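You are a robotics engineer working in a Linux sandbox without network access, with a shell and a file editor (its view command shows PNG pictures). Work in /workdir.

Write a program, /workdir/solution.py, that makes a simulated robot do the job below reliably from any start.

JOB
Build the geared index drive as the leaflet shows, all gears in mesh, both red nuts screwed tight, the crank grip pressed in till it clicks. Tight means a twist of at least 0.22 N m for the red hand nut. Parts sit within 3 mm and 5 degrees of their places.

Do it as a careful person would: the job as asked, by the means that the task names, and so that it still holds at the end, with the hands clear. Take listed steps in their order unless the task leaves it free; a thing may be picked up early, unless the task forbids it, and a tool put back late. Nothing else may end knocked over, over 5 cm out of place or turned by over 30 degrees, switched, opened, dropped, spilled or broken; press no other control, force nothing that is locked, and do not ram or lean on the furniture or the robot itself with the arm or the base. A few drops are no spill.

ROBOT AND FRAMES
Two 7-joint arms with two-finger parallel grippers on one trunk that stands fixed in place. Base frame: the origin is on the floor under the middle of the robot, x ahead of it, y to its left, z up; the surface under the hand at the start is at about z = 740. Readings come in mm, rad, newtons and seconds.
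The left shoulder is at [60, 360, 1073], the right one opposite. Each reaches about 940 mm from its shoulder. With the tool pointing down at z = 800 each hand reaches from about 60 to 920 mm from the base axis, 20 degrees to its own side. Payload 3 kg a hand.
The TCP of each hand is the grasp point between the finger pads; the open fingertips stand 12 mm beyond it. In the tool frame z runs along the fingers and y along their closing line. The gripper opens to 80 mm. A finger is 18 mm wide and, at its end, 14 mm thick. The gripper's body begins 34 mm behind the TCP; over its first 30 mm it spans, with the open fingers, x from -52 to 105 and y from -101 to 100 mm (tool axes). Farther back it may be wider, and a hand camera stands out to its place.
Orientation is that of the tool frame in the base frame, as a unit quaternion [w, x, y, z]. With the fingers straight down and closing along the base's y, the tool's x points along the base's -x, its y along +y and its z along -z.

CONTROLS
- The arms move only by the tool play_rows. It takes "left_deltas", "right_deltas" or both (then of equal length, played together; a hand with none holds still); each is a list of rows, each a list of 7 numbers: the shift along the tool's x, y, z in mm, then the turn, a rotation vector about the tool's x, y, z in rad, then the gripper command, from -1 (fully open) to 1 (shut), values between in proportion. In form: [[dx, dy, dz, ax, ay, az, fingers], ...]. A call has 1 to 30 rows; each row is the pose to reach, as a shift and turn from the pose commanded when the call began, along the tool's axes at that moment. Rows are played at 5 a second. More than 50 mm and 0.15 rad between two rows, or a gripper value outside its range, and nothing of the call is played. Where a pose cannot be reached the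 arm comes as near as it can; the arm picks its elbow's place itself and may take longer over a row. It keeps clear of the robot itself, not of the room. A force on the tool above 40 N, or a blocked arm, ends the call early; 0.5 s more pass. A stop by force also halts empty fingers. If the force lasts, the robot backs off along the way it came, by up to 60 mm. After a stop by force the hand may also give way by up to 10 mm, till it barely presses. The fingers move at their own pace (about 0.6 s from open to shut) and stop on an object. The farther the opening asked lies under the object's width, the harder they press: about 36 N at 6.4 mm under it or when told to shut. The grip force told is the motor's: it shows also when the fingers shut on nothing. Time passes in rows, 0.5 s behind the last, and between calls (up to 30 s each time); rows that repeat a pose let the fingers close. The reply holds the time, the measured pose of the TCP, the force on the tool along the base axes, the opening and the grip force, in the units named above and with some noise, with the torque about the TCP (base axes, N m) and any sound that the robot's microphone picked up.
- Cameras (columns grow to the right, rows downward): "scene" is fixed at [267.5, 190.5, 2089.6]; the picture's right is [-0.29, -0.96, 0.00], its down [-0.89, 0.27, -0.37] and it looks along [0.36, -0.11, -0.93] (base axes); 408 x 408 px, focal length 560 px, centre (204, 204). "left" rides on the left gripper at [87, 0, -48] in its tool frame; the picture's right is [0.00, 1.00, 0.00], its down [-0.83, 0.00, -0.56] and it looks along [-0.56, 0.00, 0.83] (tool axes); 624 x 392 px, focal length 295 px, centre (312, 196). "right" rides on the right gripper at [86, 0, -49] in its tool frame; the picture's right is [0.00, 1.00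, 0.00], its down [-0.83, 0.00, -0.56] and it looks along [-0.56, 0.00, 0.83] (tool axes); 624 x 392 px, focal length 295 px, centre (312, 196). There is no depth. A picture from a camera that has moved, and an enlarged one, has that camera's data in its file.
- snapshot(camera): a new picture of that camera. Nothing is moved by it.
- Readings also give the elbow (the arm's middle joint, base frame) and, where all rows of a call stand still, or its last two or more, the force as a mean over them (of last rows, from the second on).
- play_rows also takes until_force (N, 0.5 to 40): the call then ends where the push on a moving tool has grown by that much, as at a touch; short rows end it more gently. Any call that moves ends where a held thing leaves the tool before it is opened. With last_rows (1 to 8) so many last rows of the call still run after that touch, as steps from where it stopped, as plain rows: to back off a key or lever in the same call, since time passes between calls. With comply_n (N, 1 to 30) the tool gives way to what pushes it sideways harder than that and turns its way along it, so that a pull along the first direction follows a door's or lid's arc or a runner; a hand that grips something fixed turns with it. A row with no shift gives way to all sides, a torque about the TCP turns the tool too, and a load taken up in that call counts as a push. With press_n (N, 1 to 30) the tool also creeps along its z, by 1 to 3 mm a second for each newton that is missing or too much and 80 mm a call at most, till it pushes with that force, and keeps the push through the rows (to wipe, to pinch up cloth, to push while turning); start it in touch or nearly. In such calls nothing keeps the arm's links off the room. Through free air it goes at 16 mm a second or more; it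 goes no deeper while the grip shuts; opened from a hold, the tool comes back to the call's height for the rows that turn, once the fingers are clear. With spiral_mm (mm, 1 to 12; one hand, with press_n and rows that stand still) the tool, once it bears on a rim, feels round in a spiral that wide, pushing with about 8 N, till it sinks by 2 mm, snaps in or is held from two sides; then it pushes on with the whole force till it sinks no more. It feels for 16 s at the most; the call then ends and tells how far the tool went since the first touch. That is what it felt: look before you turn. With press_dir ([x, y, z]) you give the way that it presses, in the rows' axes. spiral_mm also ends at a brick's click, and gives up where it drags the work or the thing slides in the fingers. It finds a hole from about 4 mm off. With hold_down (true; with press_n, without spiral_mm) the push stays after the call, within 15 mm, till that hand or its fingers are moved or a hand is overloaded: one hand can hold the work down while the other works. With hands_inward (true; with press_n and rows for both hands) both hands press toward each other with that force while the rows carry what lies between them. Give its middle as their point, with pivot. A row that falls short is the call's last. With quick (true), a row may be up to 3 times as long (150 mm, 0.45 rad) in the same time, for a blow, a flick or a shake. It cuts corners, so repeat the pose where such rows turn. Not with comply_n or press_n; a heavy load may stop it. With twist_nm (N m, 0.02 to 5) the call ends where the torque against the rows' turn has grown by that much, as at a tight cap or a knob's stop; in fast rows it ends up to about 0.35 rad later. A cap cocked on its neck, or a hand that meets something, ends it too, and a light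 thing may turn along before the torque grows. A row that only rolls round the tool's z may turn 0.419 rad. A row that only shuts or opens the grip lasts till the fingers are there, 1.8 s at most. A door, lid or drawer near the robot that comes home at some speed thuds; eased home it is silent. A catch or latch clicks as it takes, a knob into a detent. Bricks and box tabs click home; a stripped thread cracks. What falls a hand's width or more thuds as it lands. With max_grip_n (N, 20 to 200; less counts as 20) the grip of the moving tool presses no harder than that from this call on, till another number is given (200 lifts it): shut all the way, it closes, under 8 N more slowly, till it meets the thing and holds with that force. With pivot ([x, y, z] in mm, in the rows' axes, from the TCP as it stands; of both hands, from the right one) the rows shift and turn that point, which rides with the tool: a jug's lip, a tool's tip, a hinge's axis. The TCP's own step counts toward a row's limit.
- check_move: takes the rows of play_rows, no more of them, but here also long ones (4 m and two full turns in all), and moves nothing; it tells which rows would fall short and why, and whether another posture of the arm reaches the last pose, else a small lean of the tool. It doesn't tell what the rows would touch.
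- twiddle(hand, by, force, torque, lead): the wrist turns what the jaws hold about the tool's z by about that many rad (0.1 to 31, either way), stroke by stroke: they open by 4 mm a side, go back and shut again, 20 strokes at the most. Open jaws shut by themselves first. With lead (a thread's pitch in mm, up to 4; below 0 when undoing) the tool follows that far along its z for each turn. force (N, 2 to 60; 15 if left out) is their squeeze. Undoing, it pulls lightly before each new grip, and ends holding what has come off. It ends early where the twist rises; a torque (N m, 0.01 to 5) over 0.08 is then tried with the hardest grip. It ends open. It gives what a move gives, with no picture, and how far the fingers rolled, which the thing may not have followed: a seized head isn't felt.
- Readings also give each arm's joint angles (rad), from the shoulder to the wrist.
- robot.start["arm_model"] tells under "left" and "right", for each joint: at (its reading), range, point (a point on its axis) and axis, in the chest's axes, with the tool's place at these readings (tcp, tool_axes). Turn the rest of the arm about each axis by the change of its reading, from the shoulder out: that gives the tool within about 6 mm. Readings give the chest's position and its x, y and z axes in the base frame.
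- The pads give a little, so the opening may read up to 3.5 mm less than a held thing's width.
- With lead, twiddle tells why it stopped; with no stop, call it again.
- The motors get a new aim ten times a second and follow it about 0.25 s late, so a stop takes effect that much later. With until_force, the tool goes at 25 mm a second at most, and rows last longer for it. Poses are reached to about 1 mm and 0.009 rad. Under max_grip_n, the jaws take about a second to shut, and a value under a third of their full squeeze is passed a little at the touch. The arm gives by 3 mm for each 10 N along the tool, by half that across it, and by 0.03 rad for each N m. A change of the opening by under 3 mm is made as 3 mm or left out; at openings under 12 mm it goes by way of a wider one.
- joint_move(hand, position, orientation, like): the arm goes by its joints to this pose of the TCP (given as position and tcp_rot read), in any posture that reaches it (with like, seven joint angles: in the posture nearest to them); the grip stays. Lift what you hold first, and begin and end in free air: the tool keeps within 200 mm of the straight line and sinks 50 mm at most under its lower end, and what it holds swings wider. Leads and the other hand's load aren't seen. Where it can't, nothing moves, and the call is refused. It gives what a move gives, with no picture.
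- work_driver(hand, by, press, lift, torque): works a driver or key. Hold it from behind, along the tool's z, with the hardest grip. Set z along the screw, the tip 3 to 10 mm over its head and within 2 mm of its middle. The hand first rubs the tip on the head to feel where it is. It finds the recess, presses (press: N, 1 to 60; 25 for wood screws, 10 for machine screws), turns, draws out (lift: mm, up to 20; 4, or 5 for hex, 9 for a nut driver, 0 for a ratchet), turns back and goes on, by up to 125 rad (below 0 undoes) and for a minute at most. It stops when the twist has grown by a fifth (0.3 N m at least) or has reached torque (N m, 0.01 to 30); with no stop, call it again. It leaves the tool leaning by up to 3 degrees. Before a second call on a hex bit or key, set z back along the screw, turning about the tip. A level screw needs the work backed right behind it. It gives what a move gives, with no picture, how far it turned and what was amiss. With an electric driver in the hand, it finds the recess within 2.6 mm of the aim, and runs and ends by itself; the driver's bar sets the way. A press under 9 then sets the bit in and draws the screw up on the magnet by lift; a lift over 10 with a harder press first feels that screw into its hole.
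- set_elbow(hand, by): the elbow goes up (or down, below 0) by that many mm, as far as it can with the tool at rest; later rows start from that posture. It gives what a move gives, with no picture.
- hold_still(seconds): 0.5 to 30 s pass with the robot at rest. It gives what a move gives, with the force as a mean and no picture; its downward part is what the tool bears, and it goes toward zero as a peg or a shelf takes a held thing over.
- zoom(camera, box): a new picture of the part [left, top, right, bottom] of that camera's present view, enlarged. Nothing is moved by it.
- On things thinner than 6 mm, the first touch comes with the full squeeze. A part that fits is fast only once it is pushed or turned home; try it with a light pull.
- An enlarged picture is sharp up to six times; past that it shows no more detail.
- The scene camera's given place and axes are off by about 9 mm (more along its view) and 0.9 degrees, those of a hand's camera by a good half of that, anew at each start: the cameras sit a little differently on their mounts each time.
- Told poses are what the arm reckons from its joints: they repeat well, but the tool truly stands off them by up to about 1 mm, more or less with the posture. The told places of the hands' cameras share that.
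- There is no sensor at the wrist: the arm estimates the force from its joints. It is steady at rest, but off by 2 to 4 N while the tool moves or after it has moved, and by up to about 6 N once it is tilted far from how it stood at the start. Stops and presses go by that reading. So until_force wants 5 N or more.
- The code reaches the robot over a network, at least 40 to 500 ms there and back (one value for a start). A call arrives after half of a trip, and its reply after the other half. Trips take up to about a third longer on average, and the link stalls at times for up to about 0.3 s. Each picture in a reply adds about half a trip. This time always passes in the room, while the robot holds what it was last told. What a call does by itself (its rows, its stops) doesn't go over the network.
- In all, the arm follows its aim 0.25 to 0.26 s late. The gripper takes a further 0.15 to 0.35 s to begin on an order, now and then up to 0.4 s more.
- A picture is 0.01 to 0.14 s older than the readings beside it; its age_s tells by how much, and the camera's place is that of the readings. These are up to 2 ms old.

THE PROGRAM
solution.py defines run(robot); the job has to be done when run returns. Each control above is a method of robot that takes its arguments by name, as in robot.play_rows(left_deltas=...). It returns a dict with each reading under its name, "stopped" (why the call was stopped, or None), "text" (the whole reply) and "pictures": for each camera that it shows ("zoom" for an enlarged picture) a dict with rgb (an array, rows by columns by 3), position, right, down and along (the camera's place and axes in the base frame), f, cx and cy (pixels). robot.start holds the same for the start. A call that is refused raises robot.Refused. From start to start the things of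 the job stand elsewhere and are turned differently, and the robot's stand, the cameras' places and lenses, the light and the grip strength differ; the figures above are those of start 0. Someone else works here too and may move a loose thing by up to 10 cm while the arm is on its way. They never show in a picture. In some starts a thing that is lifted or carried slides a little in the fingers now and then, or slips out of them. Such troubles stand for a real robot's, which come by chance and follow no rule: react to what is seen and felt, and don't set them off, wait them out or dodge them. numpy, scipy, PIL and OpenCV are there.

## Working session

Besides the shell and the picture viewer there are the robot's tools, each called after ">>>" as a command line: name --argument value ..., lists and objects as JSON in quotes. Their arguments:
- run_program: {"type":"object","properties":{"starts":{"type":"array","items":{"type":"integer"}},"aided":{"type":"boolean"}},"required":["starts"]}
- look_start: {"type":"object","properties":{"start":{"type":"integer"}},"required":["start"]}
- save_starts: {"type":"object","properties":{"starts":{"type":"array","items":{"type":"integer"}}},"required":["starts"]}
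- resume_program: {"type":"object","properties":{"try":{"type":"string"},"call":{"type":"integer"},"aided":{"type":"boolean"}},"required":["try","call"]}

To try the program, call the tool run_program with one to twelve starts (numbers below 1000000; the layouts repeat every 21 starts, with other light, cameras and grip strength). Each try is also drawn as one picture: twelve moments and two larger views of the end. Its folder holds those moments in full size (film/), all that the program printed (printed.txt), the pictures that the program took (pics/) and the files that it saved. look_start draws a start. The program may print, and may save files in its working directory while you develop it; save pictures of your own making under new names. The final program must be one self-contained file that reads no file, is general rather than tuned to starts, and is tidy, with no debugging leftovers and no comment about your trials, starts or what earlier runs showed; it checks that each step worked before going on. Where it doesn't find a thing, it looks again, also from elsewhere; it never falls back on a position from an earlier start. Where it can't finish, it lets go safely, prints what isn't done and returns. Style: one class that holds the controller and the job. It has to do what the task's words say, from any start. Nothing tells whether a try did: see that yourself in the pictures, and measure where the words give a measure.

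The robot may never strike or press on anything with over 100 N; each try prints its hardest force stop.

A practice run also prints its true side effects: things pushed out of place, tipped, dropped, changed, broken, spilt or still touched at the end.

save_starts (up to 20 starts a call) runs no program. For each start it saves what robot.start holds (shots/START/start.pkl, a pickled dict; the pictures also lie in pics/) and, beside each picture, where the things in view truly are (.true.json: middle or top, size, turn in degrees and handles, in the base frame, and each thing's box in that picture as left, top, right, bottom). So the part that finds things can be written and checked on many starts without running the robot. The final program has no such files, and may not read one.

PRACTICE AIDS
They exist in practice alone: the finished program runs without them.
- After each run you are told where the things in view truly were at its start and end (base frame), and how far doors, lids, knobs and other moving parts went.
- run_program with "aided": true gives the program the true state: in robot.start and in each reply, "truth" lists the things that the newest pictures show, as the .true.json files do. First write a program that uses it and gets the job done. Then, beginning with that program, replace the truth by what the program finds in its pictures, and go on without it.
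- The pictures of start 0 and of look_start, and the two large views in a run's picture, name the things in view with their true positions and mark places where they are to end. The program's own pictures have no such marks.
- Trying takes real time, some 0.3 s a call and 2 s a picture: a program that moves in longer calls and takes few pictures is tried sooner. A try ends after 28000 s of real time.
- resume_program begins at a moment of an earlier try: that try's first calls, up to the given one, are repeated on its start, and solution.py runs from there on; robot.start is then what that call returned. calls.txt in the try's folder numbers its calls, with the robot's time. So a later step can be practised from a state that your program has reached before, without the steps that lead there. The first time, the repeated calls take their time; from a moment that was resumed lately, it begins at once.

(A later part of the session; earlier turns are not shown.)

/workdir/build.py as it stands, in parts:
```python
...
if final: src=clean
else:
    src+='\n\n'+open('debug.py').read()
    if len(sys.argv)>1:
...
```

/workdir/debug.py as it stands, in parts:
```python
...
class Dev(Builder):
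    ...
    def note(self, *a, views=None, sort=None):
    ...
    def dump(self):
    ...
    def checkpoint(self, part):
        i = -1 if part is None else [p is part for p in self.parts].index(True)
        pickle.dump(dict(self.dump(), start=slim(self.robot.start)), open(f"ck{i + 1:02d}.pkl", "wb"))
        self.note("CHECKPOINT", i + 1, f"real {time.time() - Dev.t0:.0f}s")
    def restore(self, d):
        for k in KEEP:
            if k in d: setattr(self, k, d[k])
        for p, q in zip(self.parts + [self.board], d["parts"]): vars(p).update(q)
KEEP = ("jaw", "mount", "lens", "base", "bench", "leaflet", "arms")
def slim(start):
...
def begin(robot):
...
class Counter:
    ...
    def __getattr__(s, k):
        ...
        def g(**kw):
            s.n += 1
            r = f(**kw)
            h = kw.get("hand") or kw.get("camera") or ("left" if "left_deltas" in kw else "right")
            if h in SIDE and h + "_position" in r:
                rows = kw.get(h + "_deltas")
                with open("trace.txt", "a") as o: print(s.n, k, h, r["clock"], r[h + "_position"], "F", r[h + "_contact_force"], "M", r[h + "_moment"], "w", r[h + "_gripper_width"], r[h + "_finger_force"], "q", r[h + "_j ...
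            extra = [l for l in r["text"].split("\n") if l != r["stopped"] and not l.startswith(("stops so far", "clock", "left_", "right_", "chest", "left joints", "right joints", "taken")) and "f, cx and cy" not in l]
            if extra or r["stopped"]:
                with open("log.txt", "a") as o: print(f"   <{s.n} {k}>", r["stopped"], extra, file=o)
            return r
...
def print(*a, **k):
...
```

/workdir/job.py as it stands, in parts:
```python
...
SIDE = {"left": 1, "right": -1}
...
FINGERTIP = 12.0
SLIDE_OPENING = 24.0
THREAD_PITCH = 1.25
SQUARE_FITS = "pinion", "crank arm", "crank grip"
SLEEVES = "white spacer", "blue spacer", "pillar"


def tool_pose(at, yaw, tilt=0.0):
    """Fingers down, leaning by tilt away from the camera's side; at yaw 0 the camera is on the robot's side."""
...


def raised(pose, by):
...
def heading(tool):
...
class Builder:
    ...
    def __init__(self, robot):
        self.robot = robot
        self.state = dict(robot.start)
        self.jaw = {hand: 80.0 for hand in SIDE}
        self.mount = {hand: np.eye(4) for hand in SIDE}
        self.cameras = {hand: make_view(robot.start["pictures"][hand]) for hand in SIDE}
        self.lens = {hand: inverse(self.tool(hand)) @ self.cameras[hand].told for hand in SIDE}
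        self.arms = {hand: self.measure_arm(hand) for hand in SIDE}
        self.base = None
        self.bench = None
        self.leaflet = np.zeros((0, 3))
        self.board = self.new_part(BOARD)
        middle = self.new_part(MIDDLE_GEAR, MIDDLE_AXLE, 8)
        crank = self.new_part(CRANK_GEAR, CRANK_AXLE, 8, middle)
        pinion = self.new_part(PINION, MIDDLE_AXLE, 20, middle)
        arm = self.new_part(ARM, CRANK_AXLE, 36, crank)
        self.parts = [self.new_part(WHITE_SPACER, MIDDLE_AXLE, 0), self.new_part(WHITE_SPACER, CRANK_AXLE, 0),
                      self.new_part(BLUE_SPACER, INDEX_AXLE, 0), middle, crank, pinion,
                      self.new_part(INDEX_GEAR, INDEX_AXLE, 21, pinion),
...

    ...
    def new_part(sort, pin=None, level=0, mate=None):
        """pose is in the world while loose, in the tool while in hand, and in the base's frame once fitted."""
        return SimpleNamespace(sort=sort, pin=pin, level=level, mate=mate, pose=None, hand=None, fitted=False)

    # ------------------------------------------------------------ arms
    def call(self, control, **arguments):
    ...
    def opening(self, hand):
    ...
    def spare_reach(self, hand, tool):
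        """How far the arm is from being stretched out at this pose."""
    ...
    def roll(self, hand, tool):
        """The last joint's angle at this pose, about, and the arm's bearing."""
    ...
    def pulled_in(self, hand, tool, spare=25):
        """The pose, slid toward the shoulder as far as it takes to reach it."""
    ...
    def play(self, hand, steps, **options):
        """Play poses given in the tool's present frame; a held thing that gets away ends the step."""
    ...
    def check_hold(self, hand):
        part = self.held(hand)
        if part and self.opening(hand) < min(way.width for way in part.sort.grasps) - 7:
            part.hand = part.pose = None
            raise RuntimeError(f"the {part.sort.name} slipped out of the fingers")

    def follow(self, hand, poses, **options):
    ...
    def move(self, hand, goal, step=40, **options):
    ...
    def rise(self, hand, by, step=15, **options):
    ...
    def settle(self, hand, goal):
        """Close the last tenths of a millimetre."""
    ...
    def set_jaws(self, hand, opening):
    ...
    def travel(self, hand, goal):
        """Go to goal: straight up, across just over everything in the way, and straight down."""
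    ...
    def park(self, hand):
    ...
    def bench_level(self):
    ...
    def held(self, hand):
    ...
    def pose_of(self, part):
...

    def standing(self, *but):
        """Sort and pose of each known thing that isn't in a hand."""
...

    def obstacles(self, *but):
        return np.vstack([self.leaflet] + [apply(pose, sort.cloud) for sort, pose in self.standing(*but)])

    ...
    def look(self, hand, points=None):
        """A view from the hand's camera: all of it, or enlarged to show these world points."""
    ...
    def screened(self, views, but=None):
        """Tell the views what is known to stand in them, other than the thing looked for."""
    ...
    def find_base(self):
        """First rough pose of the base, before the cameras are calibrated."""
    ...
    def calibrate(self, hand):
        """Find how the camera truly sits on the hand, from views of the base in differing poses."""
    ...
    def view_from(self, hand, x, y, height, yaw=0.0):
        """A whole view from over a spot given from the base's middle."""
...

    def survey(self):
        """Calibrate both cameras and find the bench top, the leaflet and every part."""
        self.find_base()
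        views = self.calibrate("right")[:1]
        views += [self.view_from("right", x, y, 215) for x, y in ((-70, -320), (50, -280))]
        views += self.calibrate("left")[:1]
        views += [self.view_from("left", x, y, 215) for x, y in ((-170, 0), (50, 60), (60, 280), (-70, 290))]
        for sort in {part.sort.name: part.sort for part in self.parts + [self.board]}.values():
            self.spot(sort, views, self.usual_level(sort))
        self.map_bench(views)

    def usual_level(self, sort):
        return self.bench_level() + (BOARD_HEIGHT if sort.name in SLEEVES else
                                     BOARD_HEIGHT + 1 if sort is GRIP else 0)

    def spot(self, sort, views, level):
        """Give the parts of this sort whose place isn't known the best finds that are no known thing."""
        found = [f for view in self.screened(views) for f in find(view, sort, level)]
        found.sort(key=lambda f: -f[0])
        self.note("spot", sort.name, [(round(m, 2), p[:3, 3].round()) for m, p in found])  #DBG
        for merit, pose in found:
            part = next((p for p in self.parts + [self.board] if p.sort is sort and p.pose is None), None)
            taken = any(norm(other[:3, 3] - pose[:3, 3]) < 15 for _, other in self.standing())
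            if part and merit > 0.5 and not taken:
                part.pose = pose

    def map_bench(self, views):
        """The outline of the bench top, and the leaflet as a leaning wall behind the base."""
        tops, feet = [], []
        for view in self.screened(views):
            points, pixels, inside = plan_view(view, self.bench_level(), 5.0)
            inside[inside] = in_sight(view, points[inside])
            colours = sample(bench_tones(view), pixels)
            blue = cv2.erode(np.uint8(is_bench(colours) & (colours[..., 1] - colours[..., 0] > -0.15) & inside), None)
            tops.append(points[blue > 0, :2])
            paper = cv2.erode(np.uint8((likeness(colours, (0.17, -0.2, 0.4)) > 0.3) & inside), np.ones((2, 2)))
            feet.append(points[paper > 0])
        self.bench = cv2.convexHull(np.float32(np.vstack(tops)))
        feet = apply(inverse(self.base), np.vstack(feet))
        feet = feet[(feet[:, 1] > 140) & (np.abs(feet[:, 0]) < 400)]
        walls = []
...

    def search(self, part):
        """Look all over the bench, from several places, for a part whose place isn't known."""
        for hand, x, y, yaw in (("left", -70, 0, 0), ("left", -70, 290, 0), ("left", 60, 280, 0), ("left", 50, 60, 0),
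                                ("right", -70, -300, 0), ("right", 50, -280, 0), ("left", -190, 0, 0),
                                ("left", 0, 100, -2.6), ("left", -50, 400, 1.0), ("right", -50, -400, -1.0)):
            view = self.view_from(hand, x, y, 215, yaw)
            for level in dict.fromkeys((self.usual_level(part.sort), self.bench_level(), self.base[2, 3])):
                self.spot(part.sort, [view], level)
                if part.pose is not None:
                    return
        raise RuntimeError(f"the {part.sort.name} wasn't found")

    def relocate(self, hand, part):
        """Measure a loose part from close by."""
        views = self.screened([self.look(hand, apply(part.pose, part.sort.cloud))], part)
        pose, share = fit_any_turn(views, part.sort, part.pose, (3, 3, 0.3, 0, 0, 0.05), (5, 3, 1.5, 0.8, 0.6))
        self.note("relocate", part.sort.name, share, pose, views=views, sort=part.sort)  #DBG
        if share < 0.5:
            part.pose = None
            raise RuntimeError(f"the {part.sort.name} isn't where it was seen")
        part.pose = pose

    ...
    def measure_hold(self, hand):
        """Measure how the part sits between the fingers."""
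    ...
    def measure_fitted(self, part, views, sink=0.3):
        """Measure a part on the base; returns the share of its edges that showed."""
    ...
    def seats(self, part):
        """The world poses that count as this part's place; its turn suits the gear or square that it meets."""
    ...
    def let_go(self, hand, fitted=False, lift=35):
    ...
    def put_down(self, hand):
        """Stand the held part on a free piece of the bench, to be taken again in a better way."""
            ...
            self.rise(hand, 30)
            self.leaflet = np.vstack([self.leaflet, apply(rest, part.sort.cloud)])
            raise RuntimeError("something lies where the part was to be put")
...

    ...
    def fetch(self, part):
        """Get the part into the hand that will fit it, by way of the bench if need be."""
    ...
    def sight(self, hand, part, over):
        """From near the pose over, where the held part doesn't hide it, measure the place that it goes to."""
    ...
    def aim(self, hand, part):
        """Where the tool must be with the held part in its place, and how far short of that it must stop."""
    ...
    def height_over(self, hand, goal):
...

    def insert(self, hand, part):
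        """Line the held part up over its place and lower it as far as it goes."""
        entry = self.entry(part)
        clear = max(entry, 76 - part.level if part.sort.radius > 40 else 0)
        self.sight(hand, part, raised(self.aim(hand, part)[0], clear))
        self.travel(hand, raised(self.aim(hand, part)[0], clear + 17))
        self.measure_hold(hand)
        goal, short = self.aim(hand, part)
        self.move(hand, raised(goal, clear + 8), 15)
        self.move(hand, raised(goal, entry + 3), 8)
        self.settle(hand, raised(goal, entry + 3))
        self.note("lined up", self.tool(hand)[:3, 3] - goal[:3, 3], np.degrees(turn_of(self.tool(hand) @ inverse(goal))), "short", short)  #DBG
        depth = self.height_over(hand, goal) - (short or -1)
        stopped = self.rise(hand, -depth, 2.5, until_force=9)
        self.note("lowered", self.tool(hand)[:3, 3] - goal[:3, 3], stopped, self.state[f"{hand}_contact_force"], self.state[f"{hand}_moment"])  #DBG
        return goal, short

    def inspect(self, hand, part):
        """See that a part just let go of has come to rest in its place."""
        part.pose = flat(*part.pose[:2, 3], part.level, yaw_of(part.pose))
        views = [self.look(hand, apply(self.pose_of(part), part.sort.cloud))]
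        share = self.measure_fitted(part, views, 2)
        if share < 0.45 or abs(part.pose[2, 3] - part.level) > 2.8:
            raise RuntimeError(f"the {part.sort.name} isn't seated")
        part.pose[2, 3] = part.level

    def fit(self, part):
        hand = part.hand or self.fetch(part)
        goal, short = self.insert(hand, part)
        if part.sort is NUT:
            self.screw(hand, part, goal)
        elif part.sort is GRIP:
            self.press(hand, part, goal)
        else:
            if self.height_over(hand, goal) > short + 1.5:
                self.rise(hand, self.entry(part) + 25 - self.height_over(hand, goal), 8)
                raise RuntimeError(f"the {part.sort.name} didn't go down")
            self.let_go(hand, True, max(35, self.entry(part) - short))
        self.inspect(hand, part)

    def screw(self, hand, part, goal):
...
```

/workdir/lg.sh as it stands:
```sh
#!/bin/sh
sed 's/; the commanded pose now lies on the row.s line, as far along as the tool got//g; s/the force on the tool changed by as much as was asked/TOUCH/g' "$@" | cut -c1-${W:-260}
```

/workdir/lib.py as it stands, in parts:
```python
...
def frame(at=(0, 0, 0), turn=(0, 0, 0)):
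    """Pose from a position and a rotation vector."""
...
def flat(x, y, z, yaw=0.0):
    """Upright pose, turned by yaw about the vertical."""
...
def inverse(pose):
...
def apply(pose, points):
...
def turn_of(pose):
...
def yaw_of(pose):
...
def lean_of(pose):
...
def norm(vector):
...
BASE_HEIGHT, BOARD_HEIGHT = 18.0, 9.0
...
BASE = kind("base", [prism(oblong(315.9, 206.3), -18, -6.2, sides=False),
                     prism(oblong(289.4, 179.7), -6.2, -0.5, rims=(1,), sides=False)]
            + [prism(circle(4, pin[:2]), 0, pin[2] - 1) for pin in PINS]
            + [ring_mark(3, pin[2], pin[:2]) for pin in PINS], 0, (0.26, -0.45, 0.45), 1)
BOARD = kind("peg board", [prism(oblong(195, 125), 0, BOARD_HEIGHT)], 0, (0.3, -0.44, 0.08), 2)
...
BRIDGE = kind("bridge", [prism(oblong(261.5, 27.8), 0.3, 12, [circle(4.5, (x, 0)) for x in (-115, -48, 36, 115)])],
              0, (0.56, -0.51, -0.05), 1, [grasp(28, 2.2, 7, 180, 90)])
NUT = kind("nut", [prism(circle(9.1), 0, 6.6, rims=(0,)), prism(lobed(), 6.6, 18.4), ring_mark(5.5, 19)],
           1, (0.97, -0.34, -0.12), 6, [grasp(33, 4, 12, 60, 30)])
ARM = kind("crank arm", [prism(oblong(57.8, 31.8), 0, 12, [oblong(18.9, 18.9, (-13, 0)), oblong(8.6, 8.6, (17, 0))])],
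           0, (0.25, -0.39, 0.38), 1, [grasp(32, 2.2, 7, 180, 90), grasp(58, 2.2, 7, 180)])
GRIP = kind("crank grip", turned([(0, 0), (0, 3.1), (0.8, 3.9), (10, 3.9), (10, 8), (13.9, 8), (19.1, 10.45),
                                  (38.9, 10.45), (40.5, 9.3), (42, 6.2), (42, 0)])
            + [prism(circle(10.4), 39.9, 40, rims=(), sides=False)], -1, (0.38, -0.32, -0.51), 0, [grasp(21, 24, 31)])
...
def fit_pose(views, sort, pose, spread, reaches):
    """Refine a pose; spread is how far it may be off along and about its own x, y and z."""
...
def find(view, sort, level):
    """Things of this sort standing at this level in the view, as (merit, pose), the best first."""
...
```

```bash
cd /workdir && W=200 ./lg.sh runs/006_start0/log.txt | grep -v "calibration view" | tail -120
```

```text
[3 4s]  base 0.64 <716.7 69.9 758.3 yaw -89.3 lean 1.6>
[5 8s]  base 0.61 <711.0 76.2 768.6 yaw -89.0 lean 0.9>
[7 15s]  base 0.52 <711.1 66.0 762.4 yaw -89.9 lean 1.3>
[9 21s]  base 0.95 <721.9 74.4 756.2 yaw -89.6 lean 0.7>
[24 51s]  mount [-4.03 -3.08 -5.88  0.27  0.13  0.13  4.66  7.15 -1.17 -1.02] 0.15 0.35
[43 81s]  mount [-3.39  8.07  3.86  0.21  0.54  1.26  0.02  0.18 -0.22  0.28] 0.19 0.44
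[51 91s]  spot white spacer [((0.88), ([655., 320., 748.])), ((0.87), ([638., 378., 748.])), ((0.83), ([654., 321., 748.])), ((0.76), ([637., 378., 748.])), ((0.44), ([ 925., -114.,  748.])), ((0.11),
[51 91s]  spot blue spacer [((0.88), ([620., 436., 748.])), ((0.0), ([634., 377., 747.])), ((0.0), ([651., 322., 747.])), ((0.0), ([646., 308., 747.])), ((0.0), ([630., 363., 748.])), ((0.0), ([742., 
[51 91s]  spot middle gear [((0.9), ([ 642., -157.,  741.])), ((0.83), ([ 643., -158.,  740.])), ((0.82), ([ 643., -158.,  741.]))]
[51 91s]  spot crank gear [((0.86), ([894., 292., 738.])), ((0.8), ([895., 293., 738.])), ((0.77), ([894., 292., 738.])), ((0.71), ([894., 292., 739.])), ((0.3), ([ 647., -308.,  739.]))]
[51 91s]  spot pinion [((0.79), ([ 647., -308.,  738.]))]
[51 91s]  spot index gear [((0.93), ([ 793., -333.,  741.])), ((0.91), ([ 794., -333.,  741.]))]
[51 91s]  spot pillar [((0.96), ([717., 339., 748.])), ((0.69), ([716., 339., 748.])), ((0.64), ([699., 397., 748.])), ((0.45), ([ 983., -149.,  748.])), ((0.41), ([960.,  48., 748.])), ((0.34), ([882
[51 91s]  spot bridge [((0.97), ([860.,  22., 739.])), ((0.94), ([860.,  23., 738.])), ((0.9), ([860.,  22., 738.])), ((0.78), ([859.,  33., 738.])), ((0.77), ([857.,   2., 739.])), ((0.69), ([861., 1
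[51 91s]  spot nut [((0.67), ([ 764., -174.,  739.])), ((0.57), ([ 763., -174.,  738.])), ((0.55), ([ 825., -178.,  739.])), ((0.54), ([ 826., -179.,  739.])), ((0.52), ([ 826., -178.,  738.])), ((0.4
[51 91s]  spot crank arm [((0.91), ([848., 401., 739.])), ((0.9), ([847., 400., 739.])), ((0.87), ([847., 401., 740.])), ((0.56), ([1026.,  105.,  739.]))]
[51 91s]  spot crank grip [((0.57), ([682., 454., 748.])), ((0.42), ([991.,  33., 749.])), ((0.35), ([1128.,  -52.,  749.])), ((0.34), ([ 920., -119.,  749.])), ((0.18), ([885., 283., 749.])), ((0.15)
[51 91s]  spot peg board [((0.74), ([667., 390., 738.])), ((0.62), ([ 993., -140.,  738.])), ((0.48), ([1005.,  -67.,  738.])), ((0.46), ([ 974., -126.,  739.]))]
[51 91s]  leaflet [[1170.0, 209.0], [985.0, 160.0], [980.0, 110.0], [970.0, 60.0], [960.0, 10.0], [955.0, -40.0], [946.0, -90.0], [940.0, -140.0], [931.0, -190.0], [942.0, -240.0]] bench (515, -586, 6
[51 91s]  CHECKPOINT 0 real 144s
[51 91s]  direct white spacer 6.98 left 0 -0.00
[53 124s] o001 relocate white spacer 0.95 <653.9 320.7 748.5 yaw 0.0 lean 0.0>
[60 132s]  gripped 21.70 36.40 [0.3, 0.9, 0.1]
[64 138s] o002 base 0.78 <729.7 69.8 756.4 yaw -90.1 lean 0.1>
[66 140s] o003 hold white spacer 0.86 <748.5 114.0 824.6 yaw -29.9 lean 1.0> moved [ 0.35 -0.99  0.61] [-0.01  0.78 -0.  ] width 21.70
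[72 146s]  lined up [-0.51  0.08 54.84] [ 0.16 -0.15 -0.06] short 8
[73 151s]  lowered [-0.21 -0.12  7.94] None [1.3, 1.7, 0.2] [-0.2, 0.02, 0.03]
[76 154s] o004 fitted white spacer 0.90 <749.7 114.7 757.6 yaw -30.0 lean 0.0> local <-45.0 19.8 1.2 yaw 60.1 lean 0.0>
[76 154s]  CHECKPOINT 1 real 210s
[76 154s]  direct white spacer 4.52 left 0 -15.00
[78 159s] o005 relocate white spacer 0.94 <636.8 378.1 748.5 yaw 0.0 lean 0.0>
[85 167s]  gripped 22.40 35.80 [0.8, -0.1, -0.1]
[89 171s] o006 base 0.78 <729.3 69.9 756.2 yaw -90.1 lean 0.0>
[91 173s] o007 hold white spacer 0.88 <687.7 151.3 818.3 yaw 0.2 lean 0.4> moved [0.02 0.08 0.56] [-0.05  0.36  0.  ] width 22.40
[97 179s]  lined up [-0.34 -0.35 47.21] [-0.05 -0.22  0.05] short 0
[98 184s]  lowered [ 0.26 -0.15  0.51] None [0.7, 2.0, 1.6] [-0.19, 0.02, 0.07]
[101 187s] o008 fitted white spacer 0.92 <687.0 150.8 757.7 yaw 0.1 lean 0.0> local <-80.9 -42.3 1.5 yaw 90.2 lean 0.0>
[101 187s]  CHECKPOINT 2 real 252s
[101 187s]  direct blue spacer 3.79 left 0 15.00
[103 191s] o009 relocate blue spacer 0.96 <619.8 435.7 747.8 yaw 0.0 lean 0.0>
[110 199s]  gripped 23.40 36.50 [0.4, 0.2, 0.3]
[114 205s] o010 base 0.87 <729.4 69.7 756.3 yaw -90.1 lean 0.1>
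[116 208s] o011 hold blue spacer 0.89 <750.8 30.2 825.4 yaw -44.8 lean 0.1> moved [-0.77 -0.13  0.57] [-0.12 -0.15 -0.  ] width 23.40
[122 214s]  lined up [ 0.12 -0.38 54.56] [ 0.06  0.12 -0.48] short 4
[123 219s]  lowered [ 0.52 -0.48  4.56] None [0.4, 0.7, -0.5] [-0.2, 0.12, 0.09]
[126 222s] o012 fitted blue spacer 0.96 <749.6 30.1 756.3 yaw -45.5 lean 0.0> local <39.6 20.1 -0.0 yaw 44.5 lean 0.0>
[126 222s]  CHECKPOINT 3 real 297s
[126 222s]  direct middle gear 2.96 left 0 -12.83
[128 225s] o013 relocate middle gear 0.91 <643.9 -158.1 739.3 yaw 77.2 lean 0.0>
[135 234s]  gripped 17.50 36.20 [0.0, 0.6, -0.1]
[139 240s] o014 base 0.84 <729.1 69.4 756.4 yaw -90.2 lean 0.0>
[141 242s] o015 hold middle gear 0.76 <748.4 113.5 849.8 yaw -0.0 lean 0.1> moved [ 0.12 -0.32  0.62] [0.05 0.17 0.21] width 17.50
[147 249s]  lined up [-0.56  0.23 47.12] [-0.01 -0.05 -0.09] short 0
[148 254s]  lowered [0.64 0.63 0.42] None [0.9, 2.3, 2.7] [-0.21, 0.13, -0.04]
[151 257s] o016 fitted middle gear 0.75 <749.1 114.5 765.3 yaw 0.2 lean 0.0> local <-45.2 19.9 9.0 yaw 90.3 lean 0.0>
[151 257s]  CHECKPOINT 4 real 345s
[151 257s]  ferry crank gear 7.40 left 22 0 -8.21
[153 261s] o017 relocate crank gear 0.90 <894.3 292.5 739.0 yaw 82.0 lean 0.0>
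[160 269s]  gripped 17.30 36.70 [1.1, 0.5, -1.8]
[161 271s]  rest <574.1 9.4 738.4 yaw 74.8 lean 0.0>
[164 278s] o018 hold crank gear 0.85 <573.6 8.2 768.4 yaw 75.4 lean 0.6> moved [-0.2  -1.01  0.22] [ 0.38  0.52 -0.19] width 17.30
[168 285s]  direct crank gear 0.90 left 0 -15.20
[170 287s] o019 relocate crank gear 0.87 <573.0 9.4 739.3 yaw 74.9 lean 0.0>
[177 295s]  gripped 17.30 36.20 [0.6, 0.6, -0.5]
[181 301s] o020 base 0.83 <729.1 69.7 756.7 yaw -90.1 lean 0.0>
[181 301s] o021 fitted middle gear 0.81 <749.4 114.5 764.8 yaw 0.1 lean 0.0> local <-44.9 20.2 8.1 yaw 90.1 lean 0.0>
[183 303s] o022 hold crank gear 0.69 <686.3 150.3 817.4 yaw 104.1 lean 0.7> moved [-0.24 -0.34  0.78] [-0.02  0.2   0.24] width 17.30
[189 311s]  lined up [-0.49  0.54 38.72] [ 0.4   0.14 -0.1 ] short 0
[190 315s]  lowered [ 0.11  0.14 -0.08] None [-0.3, 1.1, 3.1] [-0.18, 0.04, 0.13]
[193 318s] o023 fitted crank gear 0.85 <686.6 151.0 765.1 yaw 104.8 lean 0.0> local <-81.3 -42.6 8.3 yaw -165.2 lean 0.0>
[193 318s]  CHECKPOINT 5 real 425s
[193 318s]  ferry pinion 3.70 right 0 0 -4.35
[196 323s] o024 relocate pinion 0.97 <647.0 -308.0 739.5 yaw 70.6 lean 0.0>
[203 332s]  gripped 52.80 36.50 [-0.3, -0.2, -0.5]
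[204 333s]  rest <574.1 9.7 738.7 yaw 104.9 lean 0.0>
[206 337s] o025 hold pinion 0.92 <575.0 10.2 768.0 yaw 104.6 lean 0.1> moved [0.01 0.54 0.3 ] [-0.    0.24 -0.  ] width 52.80
[210 343s]  direct pinion 6.82 left 0 -29.83
[213 349s] o026 relocate pinion 0.96 <575.1 9.0 739.2 yaw 104.8 lean 0.0>
[220 358s]  gripped 52.80 36.00 [1.2, 1.1, -0.2]
[224 363s] o027 base 0.71 <729.1 69.8 756.2 yaw -90.0 lean 0.0>
[224 363s] o028 fitted middle gear 0.68 <749.2 114.6 764.6 yaw 0.1 lean 0.0> local <-44.8 20.1 8.4 yaw 90.1 lean 0.0>
[226 365s] o029 hold pinion 0.92 <749.4 114.9 825.8 yaw 89.7 lean 0.3> moved [0.01 0.5  0.54] [-0.    0.18  0.2 ] width 52.80
[232 371s]  lined up [-0.75 -0.   34.76] [ 0.32  0.12 -0.21] short 0
[233 374s]  lowered [-0.35 -0.2   0.26] None [0.5, 0.6, 1.4] [0.0, 0.17, 0.04]
[236 377s] o030 fitted pinion 0.86 <749.1 114.0 776.9 yaw 90.1 lean 0.0> local <-44.2 19.9 20.7 yaw -179.9 lean 0.0>
[236 377s]  CHECKPOINT 6 real 495s
[236 377s]  direct index gear 4.44 right 12 1.80
[239 384s] o031 relocate index gear 0.91 <794.5 -333.7 739.5 yaw 31.7 lean 0.0>
[246 393s]  gripped 29.30 35.80 [0.7, 0.9, 0.9]
[250 398s] o032 base 0.86 <729.1 70.5 756.8 yaw -90.2 lean 0.0>
[250 398s] o033 fitted pinion 0.71 <749.0 115.0 776.8 yaw 149.9 lean 0.0> local <-44.5 19.7 20.0 yaw -119.9 lean 0.0>
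[252 400s] o034 hold index gear 0.80 <748.7 30.9 850.3 yaw 35.7 lean 0.2> moved [0.62 0.75 0.28] [ 0.03  0.19 -0.07] width 29.30
[257 406s]  lined up [-0.07  0.07 34.24] [-0.13 -0.07  0.01] short 0
[258 410s]  lowered [ 0.73  0.37 -0.26] None [0.9, 0.1, 2.0] [0.07, 0.02, 0.14]
[261 413s] o035 fitted index gear 0.87 <749.1 31.1 778.3 yaw 35.7 lean 0.0> local <39.4 20.1 21.5 yaw 125.9 lean 0.0>
[261 413s]  CHECKPOINT 7 real 542s
[261 413s]  direct pillar 1.14 left 0 -0.00
[264 418s] o036 relocate pillar 0.95 <716.8 339.0 748.4 yaw 0.0 lean 0.0>
[271 427s]  gripped 18.10 36.00 [1.6, -0.2, 0.6]
[275 430s] o037 base 0.79 <729.3 70.0 756.7 yaw -90.0 lean 0.1>
[277 432s] o038 hold pillar 0.86 <748.7 181.0 845.4 yaw -14.7 lean 0.8> moved [ 0.4  -0.13  0.31] [0.28 0.28 0.  ] width 18.10
[283 438s]  lined up [ 0.2   0.06 74.49] [-0.1   0.21  0.02] short 0
[285 446s]  lowered [ 0.2  -0.24 -0.01] None [-0.4, 2.0, 1.5] [-0.36, -0.16, 0.03]
[288 450s] o039 fitted pillar 0.93 <748.9 182.0 757.6 yaw -14.9 lean 0.0> local <-111.9 19.7 1.0 yaw 75.0 lean 0.0>
[288 450s]  CHECKPOINT 8 real 602s
[288 450s]  direct pillar 6.07 left 12 -0.00
[290 452s] o040 relocate pillar 0.94 <699.4 395.8 748.1 yaw 0.0 lean 0.0>
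[297 460s]  gripped 18.10 35.70 [1.0, 0.2, -0.2]
[301 467s] o041 base 0.90 <729.1 69.8 756.8 yaw -89.9 lean 0.1>
[303 469s] o042 hold pillar 0.87 <748.2 -49.6 845.2 yaw -89.6 lean 0.8> moved [-0.79 -0.05  0.61] [-0.68  0.26  0.  ] width 18.10
[309 475s]  lined up [-0.49  0.04 75.12] [-0.19 -0.32  0.13] short 0
[311 483s]  lowered [-0.79  0.04 -0.58] None [2.7, 0.6, 1.7] [-0.2, 0.16, -0.04]
[314 487s] o043 fitted pillar 0.93 <747.8 -48.5 757.3 yaw -89.8 lean 0.0> local <118.3 18.7 0.4 yaw 0.1 lean 0.0>
[314 487s]  CHECKPOINT 9 real 675s
```

```bash
cd /workdir && cp job.py job_v1.py && python3 - <<'E'
s=open('job.py').read()
def rep(old,new,cnt=1):
    global s
    assert s.count(old)>=1,old
    s=s.replace(old,new) if cnt==0 else s.replace(old,new,cnt)
def between(a,b,new):
    global s
    i=s.index(a); j=s.index(b,i) if b else len(s)
    s=s[:i]+new+s[j:]

rep('THREAD_PITCH = 1.25\n','THREAD_PITCH = 1.25\nNUT_TORQUE = 0.35\n')
rep('''        self.leaflet = np.zeros((0, 3))
''','''        self.leaflet = np.zeros((0, 3))
        self.felt = np.zeros((0, 3))
''')
rep('''        return SimpleNamespace(sort=sort, pin=pin, level=level, mate=mate, pose=None, hand=None, fitted=False)
''','''        return SimpleNamespace(sort=sort, pin=pin, level=level, mate=mate, pose=None, last_seen=None, hand=None,
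                               fitted=False, done=False)
''')
rep('''            part.hand = part.pose = None
            raise RuntimeError(f"the {part.sort.name} slipped out of the fingers")
''','''            self.lose(part)
            raise RuntimeError(f"the {part.sort.name} slipped out of the fingers")
''')
rep('''    def standing(self, *but):''','''    def lose(self, part):
        """Forget where the part is; the search for it begins where it last was."""
        part.last_seen = self.pose_of(part)[:3, 3]
        part.pose, part.hand, part.fitted = None, None, False

    def standing(self, *but):''')
rep('''        return np.vstack([self.leaflet] + [apply''','''        return np.vstack([self.leaflet, self.felt] + [apply''')
between('    def survey(self):','    def map_bench(','''    def survey(self):
        """Calibrate both cameras and find the bench top, the leaflet and every part."""
        self.find_base()
        views = self.calibrate("right")[:1] + self.view_side("right")
        views += self.calibrate("left")[:1] + self.view_side("left")
        self.map_bench(views)
        self.spot_all(views)
        self.map_bench(views)

    def view_side(self, hand):
        """Views of this hand's side of the bench."""
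        spots = ((-70, -320), (50, -280)) if hand == "right" else ((-170, 0), (50, 60), (60, 280), (-70, 290))
        return [self.view_from(hand, x, y, 215) for x, y in spots]

    def ground(self, at):
        """The height of what lies under a spot: the base, the peg board or the bench top."""
        for sort, pose, top in ((BASE, self.base, 0), (BOARD, self.board.pose, BOARD_HEIGHT)):
            if pose is not None and np.all(np.abs(apply(inverse(pose), at)[:2]) < sort.face.outline.max(0)):
                return pose[2, 3] + top
        return self.bench_level()

    def behind_leaflet(self, at):
        at, wall = apply(inverse(self.base), at), apply(inverse(self.base), self.leaflet)
        wall = wall[np.abs(wall[:, 0] - at[0]) < 8]
        return len(wall) > 0 and at[1] > wall[:, 1].min()

    def sightings(self, sort, views, levels):
        """Poses of the things of this sort that stand free in the views, the surest first."""
        found = [f for view in views for level in levels for f in find(view, sort, level)]
        found.sort(key=lambda f: -f[0])
        self.note("spot", sort.name, [(round(m, 2), p[:3, 3].round()) for m, p in found[:6]])  #DBG
        poses = []
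        for merit, pose in found:
            at = pose[:3, 3]
            ground = self.bench_level() if sort is BOARD else self.ground(at)
            others = poses + [other for other_sort, other in self.standing() if other_sort not in (BASE, BOARD)]
            if (merit > 0.5 and abs(at[2] - ground) < 4.5 and not self.behind_leaflet(at)
                    and all(norm(other[:3, 3] - at) > 15 for other in others)):
                poses.append(flat(*at[:2], ground + (sort is GRIP and ground > self.bench_level()), yaw_of(pose)))
        return poses

    def spot_all(self, views):
        """Find the loose things anew; one that doesn't show stays where it was last seen."""
        loose = [self.board] + [part for part in self.parts if not part.fitted and not part.hand]
        for sort in {part.sort.name: part.sort for part in loose}.values():
            alike = [part for part in loose if part.sort is sort]
            before = [part.pose for part in alike if part.pose is not None]
            for part in alike:
                part.pose = None
            levels = [self.bench_level() + BOARD_HEIGHT] if sort.name in ON_BOARD else []
            poses = self.sightings(sort, self.screened(views), levels or [self.bench_level()])
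            if len(poses) < len(alike):
                poses = self.sightings(sort, views, self.bench_level() + np.array([0, BOARD_HEIGHT, BASE_HEIGHT]))
            poses += [old for old in before if all(norm(old[:3, 3] - pose[:3, 3]) > 15 for pose in poses)]
            for part, pose in zip(alike, poses):
                part.pose = pose

''')
rep('SLEEVES = "white spacer", "blue spacer", "pillar"\n','SLEEVES = "white spacer", "blue spacer", "pillar"\nON_BOARD = *SLEEVES, "crank grip"\n')
between('    def search(self, part):','    def relocate(','''    def search(self, part):
        """Look for a part whose place isn't known: round where it last was, then all over the bench."""
        places = [("left", -70, 0, 0), ("left", -70, 290, 0), ("left", 60, 280, 0), ("left", 50, 60, 0),
                  ("right", -70, -300, 0), ("right", 50, -280, 0), ("left", -190, 0, 0), ("left", 0, 100, -2.6),
                  ("left", -50, 400, 1.0), ("right", -50, -400, -1.0)]
        if part.last_seen is not None:
            x, y = part.last_seen[:2] - self.base[:2, 3]
            hand = "left" if y > -150 else "right"
            places = [(hand, x - 60 * np.cos(yaw), y - 60 * np.sin(yaw), yaw) for yaw in (0, -1.0, 1.0)] + places
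        views = []
        for hand, x, y, yaw in places:
            views.append(self.view_from(hand, x, y, 215, yaw))
            self.spot_all(views[-1:])
            if part.pose is not None:
                return
        raise RuntimeError(f"the {part.sort.name} wasn't found")

''')
rep('''        if share < 0.5:
            part.pose = None
            raise RuntimeError(f"the {part.sort.name} isn't where it was seen")''','''        if share < 0.5:
            self.lose(part)
            raise RuntimeError(f"the {part.sort.name} isn't where it was seen")''')
rep('''            part.pose = None
            self.rise(hand, over)
            raise RuntimeError(f"the fingers met''','''            self.lose(part)
            self.rise(hand, over)
            raise RuntimeError(f"the fingers met''')
rep('''            part.pose = None
            self.set_jaws(hand, option.opening)''','''            self.lose(part)
            self.set_jaws(hand, option.opening)''')
rep("self.leaflet = np.vstack([self.leaflet, apply(rest, part.sort.cloud)])","self.felt = np.vstack([self.felt, apply(rest, part.sort.cloud)])")
between('    def insert(self, hand, part):',None,'''    def insert(self, hand, part):
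        """Line the held part up over its place and lower it as far as it goes; returns the tool's pose at the seat."""
        entry = self.entry(part)
        clear = max(entry, 76 - part.level if part.sort.radius > 40 else 0)
        self.sight(hand, part, raised(self.aim(hand, part)[0], clear))
        self.travel(hand, raised(self.aim(hand, part)[0], clear + 17))
        self.measure_hold(hand)
        goal, short = self.aim(hand, part)
        self.move(hand, raised(goal, clear + 8), 15)
        self.move(hand, raised(goal, entry + 3), 8)
        self.settle(hand, raised(goal, entry + 3))
        self.note("lined up", self.tool(hand)[:3, 3] - goal[:3, 3], np.degrees(turn_of(self.tool(hand) @ inverse(goal))), "short", short)  #DBG
        enough = {"nut": 9, "crank grip": 6.5}.get(part.sort.name, short + 1.5)
        for attempt in range(3):
            self.rise(hand, (short or -1) - self.height_over(hand, goal), 2.5, until_force=9)
            self.note("lowered", self.tool(hand)[:3, 3] - goal[:3, 3], self.state[f"{hand}_contact_force"], self.state[f"{hand}_moment"])  #DBG
            if self.height_over(hand, goal) > enough and attempt < 2:
                self.ease_in(hand, part, goal, attempt)
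            if self.height_over(hand, goal) < enough:
                return goal
        self.rise(hand, entry + 25 - self.height_over(hand, goal), 5)
        raise RuntimeError(f"the {part.sort.name} didn't go down")

    def ease_in(self, hand, part, goal, attempt):
        """Under a light push, feel round for the pin or hole, or turn to and fro for the teeth or the square."""
        square = part.sort.name in SQUARE_FITS
        if attempt == 0 and (square or self.height_over(hand, goal) > self.entry(part) - 5):
            self.play(hand, [np.eye(4)] * 3, press_n=8, spiral_mm=3)
        else:
            axis = part.pose @ frame((-13 if part.sort is ARM else 0, 0, 0))
            swing = min(0.09, (0.6 if part.sort is BRIDGE else 4) / part.sort.radius)
            turns = swing * np.sin(np.linspace(0, 4 * np.pi, 21)[1:]) * np.linspace(0.4, 1.1, 20)
            self.play(hand, [axis @ flat(0, 0, 0, a) @ inverse(axis) for a in turns], press_n=6)
        self.note("eased", attempt, self.tool(hand)[:3, 3] - goal[:3, 3], self.tool(hand), self.state[f"{hand}_contact_force"])  #DBG

    def inspect(self, hand, part):
        """See that a part just let go of has come to rest in its place."""
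        part.pose = flat(*part.pose[:2, 3], part.level, yaw_of(part.pose))
        for attempt in range(3):
            if attempt:
                self.view_closely(hand, part, (0, 0.3, -1.0)[attempt])
            share = self.measure_fitted(part, [self.look(hand, apply(self.pose_of(part), part.sort.cloud))], 2)
            seated = share > 0.45 and abs(part.pose[2, 3] - part.level) < 2.8
            part.pose[2, 3] = part.level
            if seated:
                return
        self.lose(part)
        raise RuntimeError(f"the {part.sort.name} isn't seated")

    def view_closely(self, hand, part, yaw, tilt=0.0):
        """Bring the camera to where it has the part in the middle of its view."""
        self.jaw[hand] = 80.0
        tool = tool_pose((0, 0, 0), yaw, tilt)
        camera = tool @ self.lens[hand] @ self.mount[hand]
        middle = apply(self.pose_of(part), part.sort.cloud).mean(0)
        self.travel(hand, self.pulled_in(hand, frame(middle - 200 * camera[:3, 2] - camera[:3, 3]) @ tool))

    def screw(self, hand, part, goal):
        """Run the nut down its stud till it takes the torque on the bridge."""
        tight = False
        for _ in range(8):
            reply = self.call("twiddle", hand=hand, by=31, force=15, torque=NUT_TORQUE, lead=THREAD_PITCH)
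            self.note("twiddled", self.tool(hand), self.height_over(hand, goal), self.opening(hand), reply[f"{hand}_contact_force"], reply[f"{hand}_moment"])  #DBG
            height, resists = self.height_over(hand, goal), "torque asked" in (reply["stopped"] or "")
            tight = resists and height < 2.5
            if tight or height < -4:
                break
            if resists:
                self.call("twiddle", hand=hand, by=-2, force=15, torque=2 * NUT_TORQUE, lead=-THREAD_PITCH)
        yaw = heading(self.tool(hand)) - yaw_of(self.base)
        part.pose, part.hand, part.fitted = flat(*part.pin[:2], part.level, yaw), None, True
        self.set_jaws(hand, 48)
        self.rise(hand, 35, 10)
        if not tight:
            self.lose(part)
            raise RuntimeError("the nut didn't get tight")

    def press(self, hand, part, goal):
        """Rock the grip in under a growing push till it clicks, since the arm tips and jams a straight push."""
        hinge = inverse(self.tool(hand)) @ self.pose_of(part.mate)
        for force, rock in ((13, 4), (16, 5), (20, 6), (25, 6), (30, 7), (30, 7)):
            leans = np.radians(rock) * np.array([0, 0, 0.35, 0.7, 1, 1, 0.7, 0.35, 0, 0, -0.25, 0, 0])
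            reply = self.play(hand, [hinge @ frame(turn=(0, a, 0)) @ inverse(hinge) for a in leans], press_n=force)
            self.note("pressed", force, self.tool(hand), self.height_over(hand, goal), reply[f"{hand}_contact_force"])  #DBG
            if reply.get("heard") and ("snap" in reply["heard"] or "click" in reply["heard"]):
                self.rise(hand, 0.3 * force, 2)
                self.move(hand, raised(goal, -1), 2)
                self.let_go(hand, True)
                return
        self.rise(hand, 45, 3)
        raise RuntimeError("the crank grip didn't click")

    def level_crank(self, hand):
        """Seat the crank arm again with the fingertips, as pressing the grip leaves it wedged aslant."""
        grip = self.parts[-1]
        for _ in range(3):
            arm = self.pose_of(grip.mate)
            spot = min((arm @ tool_pose((-20, 0, ARM.height + FINGERTIP), yaw) for yaw in (0, np.pi)),
                       key=lambda tool: abs(self.roll(hand, tool)[0]))
            self.jaw[hand] = 0.0
            self.travel(hand, raised(spot, 55))
            self.move(hand, raised(spot, 9), 10)
            self.move(hand, raised(spot, -3), 2, until_force=8)
            self.note("tip", self.height_over(hand, spot), self.state[f"{hand}_contact_force"])  #DBG
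            if self.height_over(hand, spot) > 2:
                self.play(hand, [np.eye(4)] * 6, press_n=12)
            self.move(hand, frame(2 * arm[:3, 0]) @ self.tool(hand), 1)
            self.rise(hand, 6, 0.7)
            self.rise(hand, 50)
            self.view_closely(hand, grip, yaw_of(arm) - np.pi / 2, np.radians(-25))
            grip.pose = inverse(self.base) @ self.seats(grip)[0]
            views = self.screened([self.look(hand, apply(self.pose_of(grip), GRIP.cloud))], grip)
            pose, share = fit_pose(views, GRIP, self.pose_of(grip), (1.5, 1.5, 1, 0.06, 0.06, 0), (4, 3, 2, 1, 0.6, 0.5))
            self.note("lean", share, pose, "local", inverse(self.base) @ pose, views=views, sort=GRIP)  #DBG
            if share > 0.6 and lean_of(pose) < np.radians(4.5):
                return
        raise RuntimeError("the crank doesn't stand upright")

    def fit(self, part):
        """One step of the leaflet, checked."""
        hand = part.hand or ("left" if part.fitted else self.fetch(part))
        if not part.fitted:
            goal = self.insert(hand, part)
            if part.sort is NUT:
                self.screw(hand, part, goal)
            elif part.sort is GRIP:
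                self.press(hand, part, goal)
            else:
                self.let_go(hand, True, max(35, self.entry(part) - self.height_over(hand, goal)))
        if part.sort is GRIP:
            self.level_crank(hand)
        else:
            self.inspect(hand, part)
        part.done = True

    def persist(self, step, *arguments, tries=7):
        """Do a step, and again after each trouble; returns whether it worked."""
        for attempt in range(tries):
            try:
                self.recover(attempt)
                step(*arguments)
                return True
            except (RuntimeError, self.robot.Refused) as trouble:
                print(f"Trouble: {trouble}")
        return False

    def recover(self, attempt):
        """After trouble: lift low hands clear, and now and then take a fresh grasp and a fresh look round."""
        for hand in SIDE if attempt else ():
            low = self.bench_level() + 150 - self.tool(hand)[2, 3]
            if low > 0 and self.spare_reach(hand, raised(self.tool(hand), low)) > 5:
                self.rise(hand, low, 8)
            if attempt % 2 == 0 and self.held(hand) and self.held(hand).sort is not GRIP:
                self.put_down(hand)
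        if attempt % 3 == 2 and self.bench is not None:
            self.spot_all([view for hand in SIDE if not self.held(hand) for view in self.view_side(hand)])

    def stand_back(self):
        """Put down whatever is still held and take both hands clear."""
        for hand in SIDE:
            if self.held(hand):
                self.put_down(hand)
            self.park(hand)

    def build(self, first=0, last=99):
        for part in self.parts[first:last]:
            if not self.persist(self.fit, part):
                return
            self.checkpoint(part)  #DBG

    def run(self):
        if self.bench is not None or self.persist(self.survey, tries=3):
            self.checkpoint(None)  #DBG
            self.build(sum(part.done for part in self.parts))
        self.persist(self.stand_back, tries=3)
        missing = [part.sort.name for part in self.parts if not part.done]
        print("Not done: " + ", ".join(missing) if missing else "The drive is built.")
''')
open('job.py','w').write(s)
d=open('debug.py').read()
d=d.replace('''        for p, q in zip(self.parts + [self.board], d["parts"]): vars(p).update(q)
''','''        for p, q in zip(self.parts + [self.board], d["parts"]): vars(p).update({"done": q["fitted"], **q})
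''').replace('"leaflet", "arms")','"leaflet", "arms", "felt")')
d=d.replace('''            extra = [l''','''            if r.get("truth") and k in ("zoom", "snapshot"):
                with open("truth.txt", "a") as o: print(s.n, "; ".join(f"{t['name']} {t['centre']} y{t['yaw']:.0f} t{t['tilt']}" for t in r["truth"] if "centre" in t), file=o)
            extra = [l''')
d=d.replace('''        pickle.dump(dict(self.dump(), start=slim(self.robot.start)), open(f"ck{i + 1:02d}.pkl", "wb"))
        self.note("CHECKPOINT", i + 1, f"real {time.time() - Dev.t0:.0f}s")
''','''        self.save(f"ck{i + 1:02d}")
    def save(self, name):
        pickle.dump(dict(self.dump(), start=slim(self.robot.start)), open(name + ".pkl", "wb"))
        self.note("CHECKPOINT", name, f"real {time.time() - Dev.t0:.0f}s")
    def recover(self, attempt):
        if attempt: self.save(f"tr{self.robot.n:04d}")
        super().recover(attempt)
''')
open('debug.py','w').write(d)
E
cat > main_dev.py <<'E'
def run(robot):
    b = begin(robot)
    try:
        b.run()
    except Exception:
        print(traceback.format_exc())
E
cp main_dev.py main_std.py
python3 build.py && python3 -c "import solution" && sed -n 1,30p t11.py && ls runs/006_start0/pics | head -40
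```

```text
from devtools import *
import glob,sys
for fn in sorted(glob.glob(sys.argv[1])):
    d=load_obs(fn)
    if d['tag']!='relocate': continue
    screen_obs(d,'own')
    P0=d['pose'] if d['sort'] is not BRIDGE or yaw_of(d['pose'])<0 else d['pose']@flat(0,0,0,np.pi)
    p,s=fit_any_turn(d['views'],d['sort'],P0,(3, 3, 0.3, 0, 0, 0.05), (5, 3, 1.5, 0.8, 0.6))
    print(fn[-8:-4],d['sort'].name,P(d['pose']),P(p),round(s,2))
000_left.json
000_left.png
000_right.json
000_right.png
000_scene.json
000_scene.png
003_left.json
003_left.png
006_left.json
006_left.png
009_left.json
009_left.png
012_left.json
012_left.png
016_right.json
016_right.png
019_right.json
019_right.png
021_right.json
021_right.png
024_right.json
024_right.png
026_right.json
026_right.png
029_right.json
029_right.png
031_right.json
031_right.png
034_right.json
034_right.png
036_right.json
036_right.png
040_left.json
040_left.png
042_left.json
042_left.png
044_left.json
044_left.png
047_left.json
047_left.png
```

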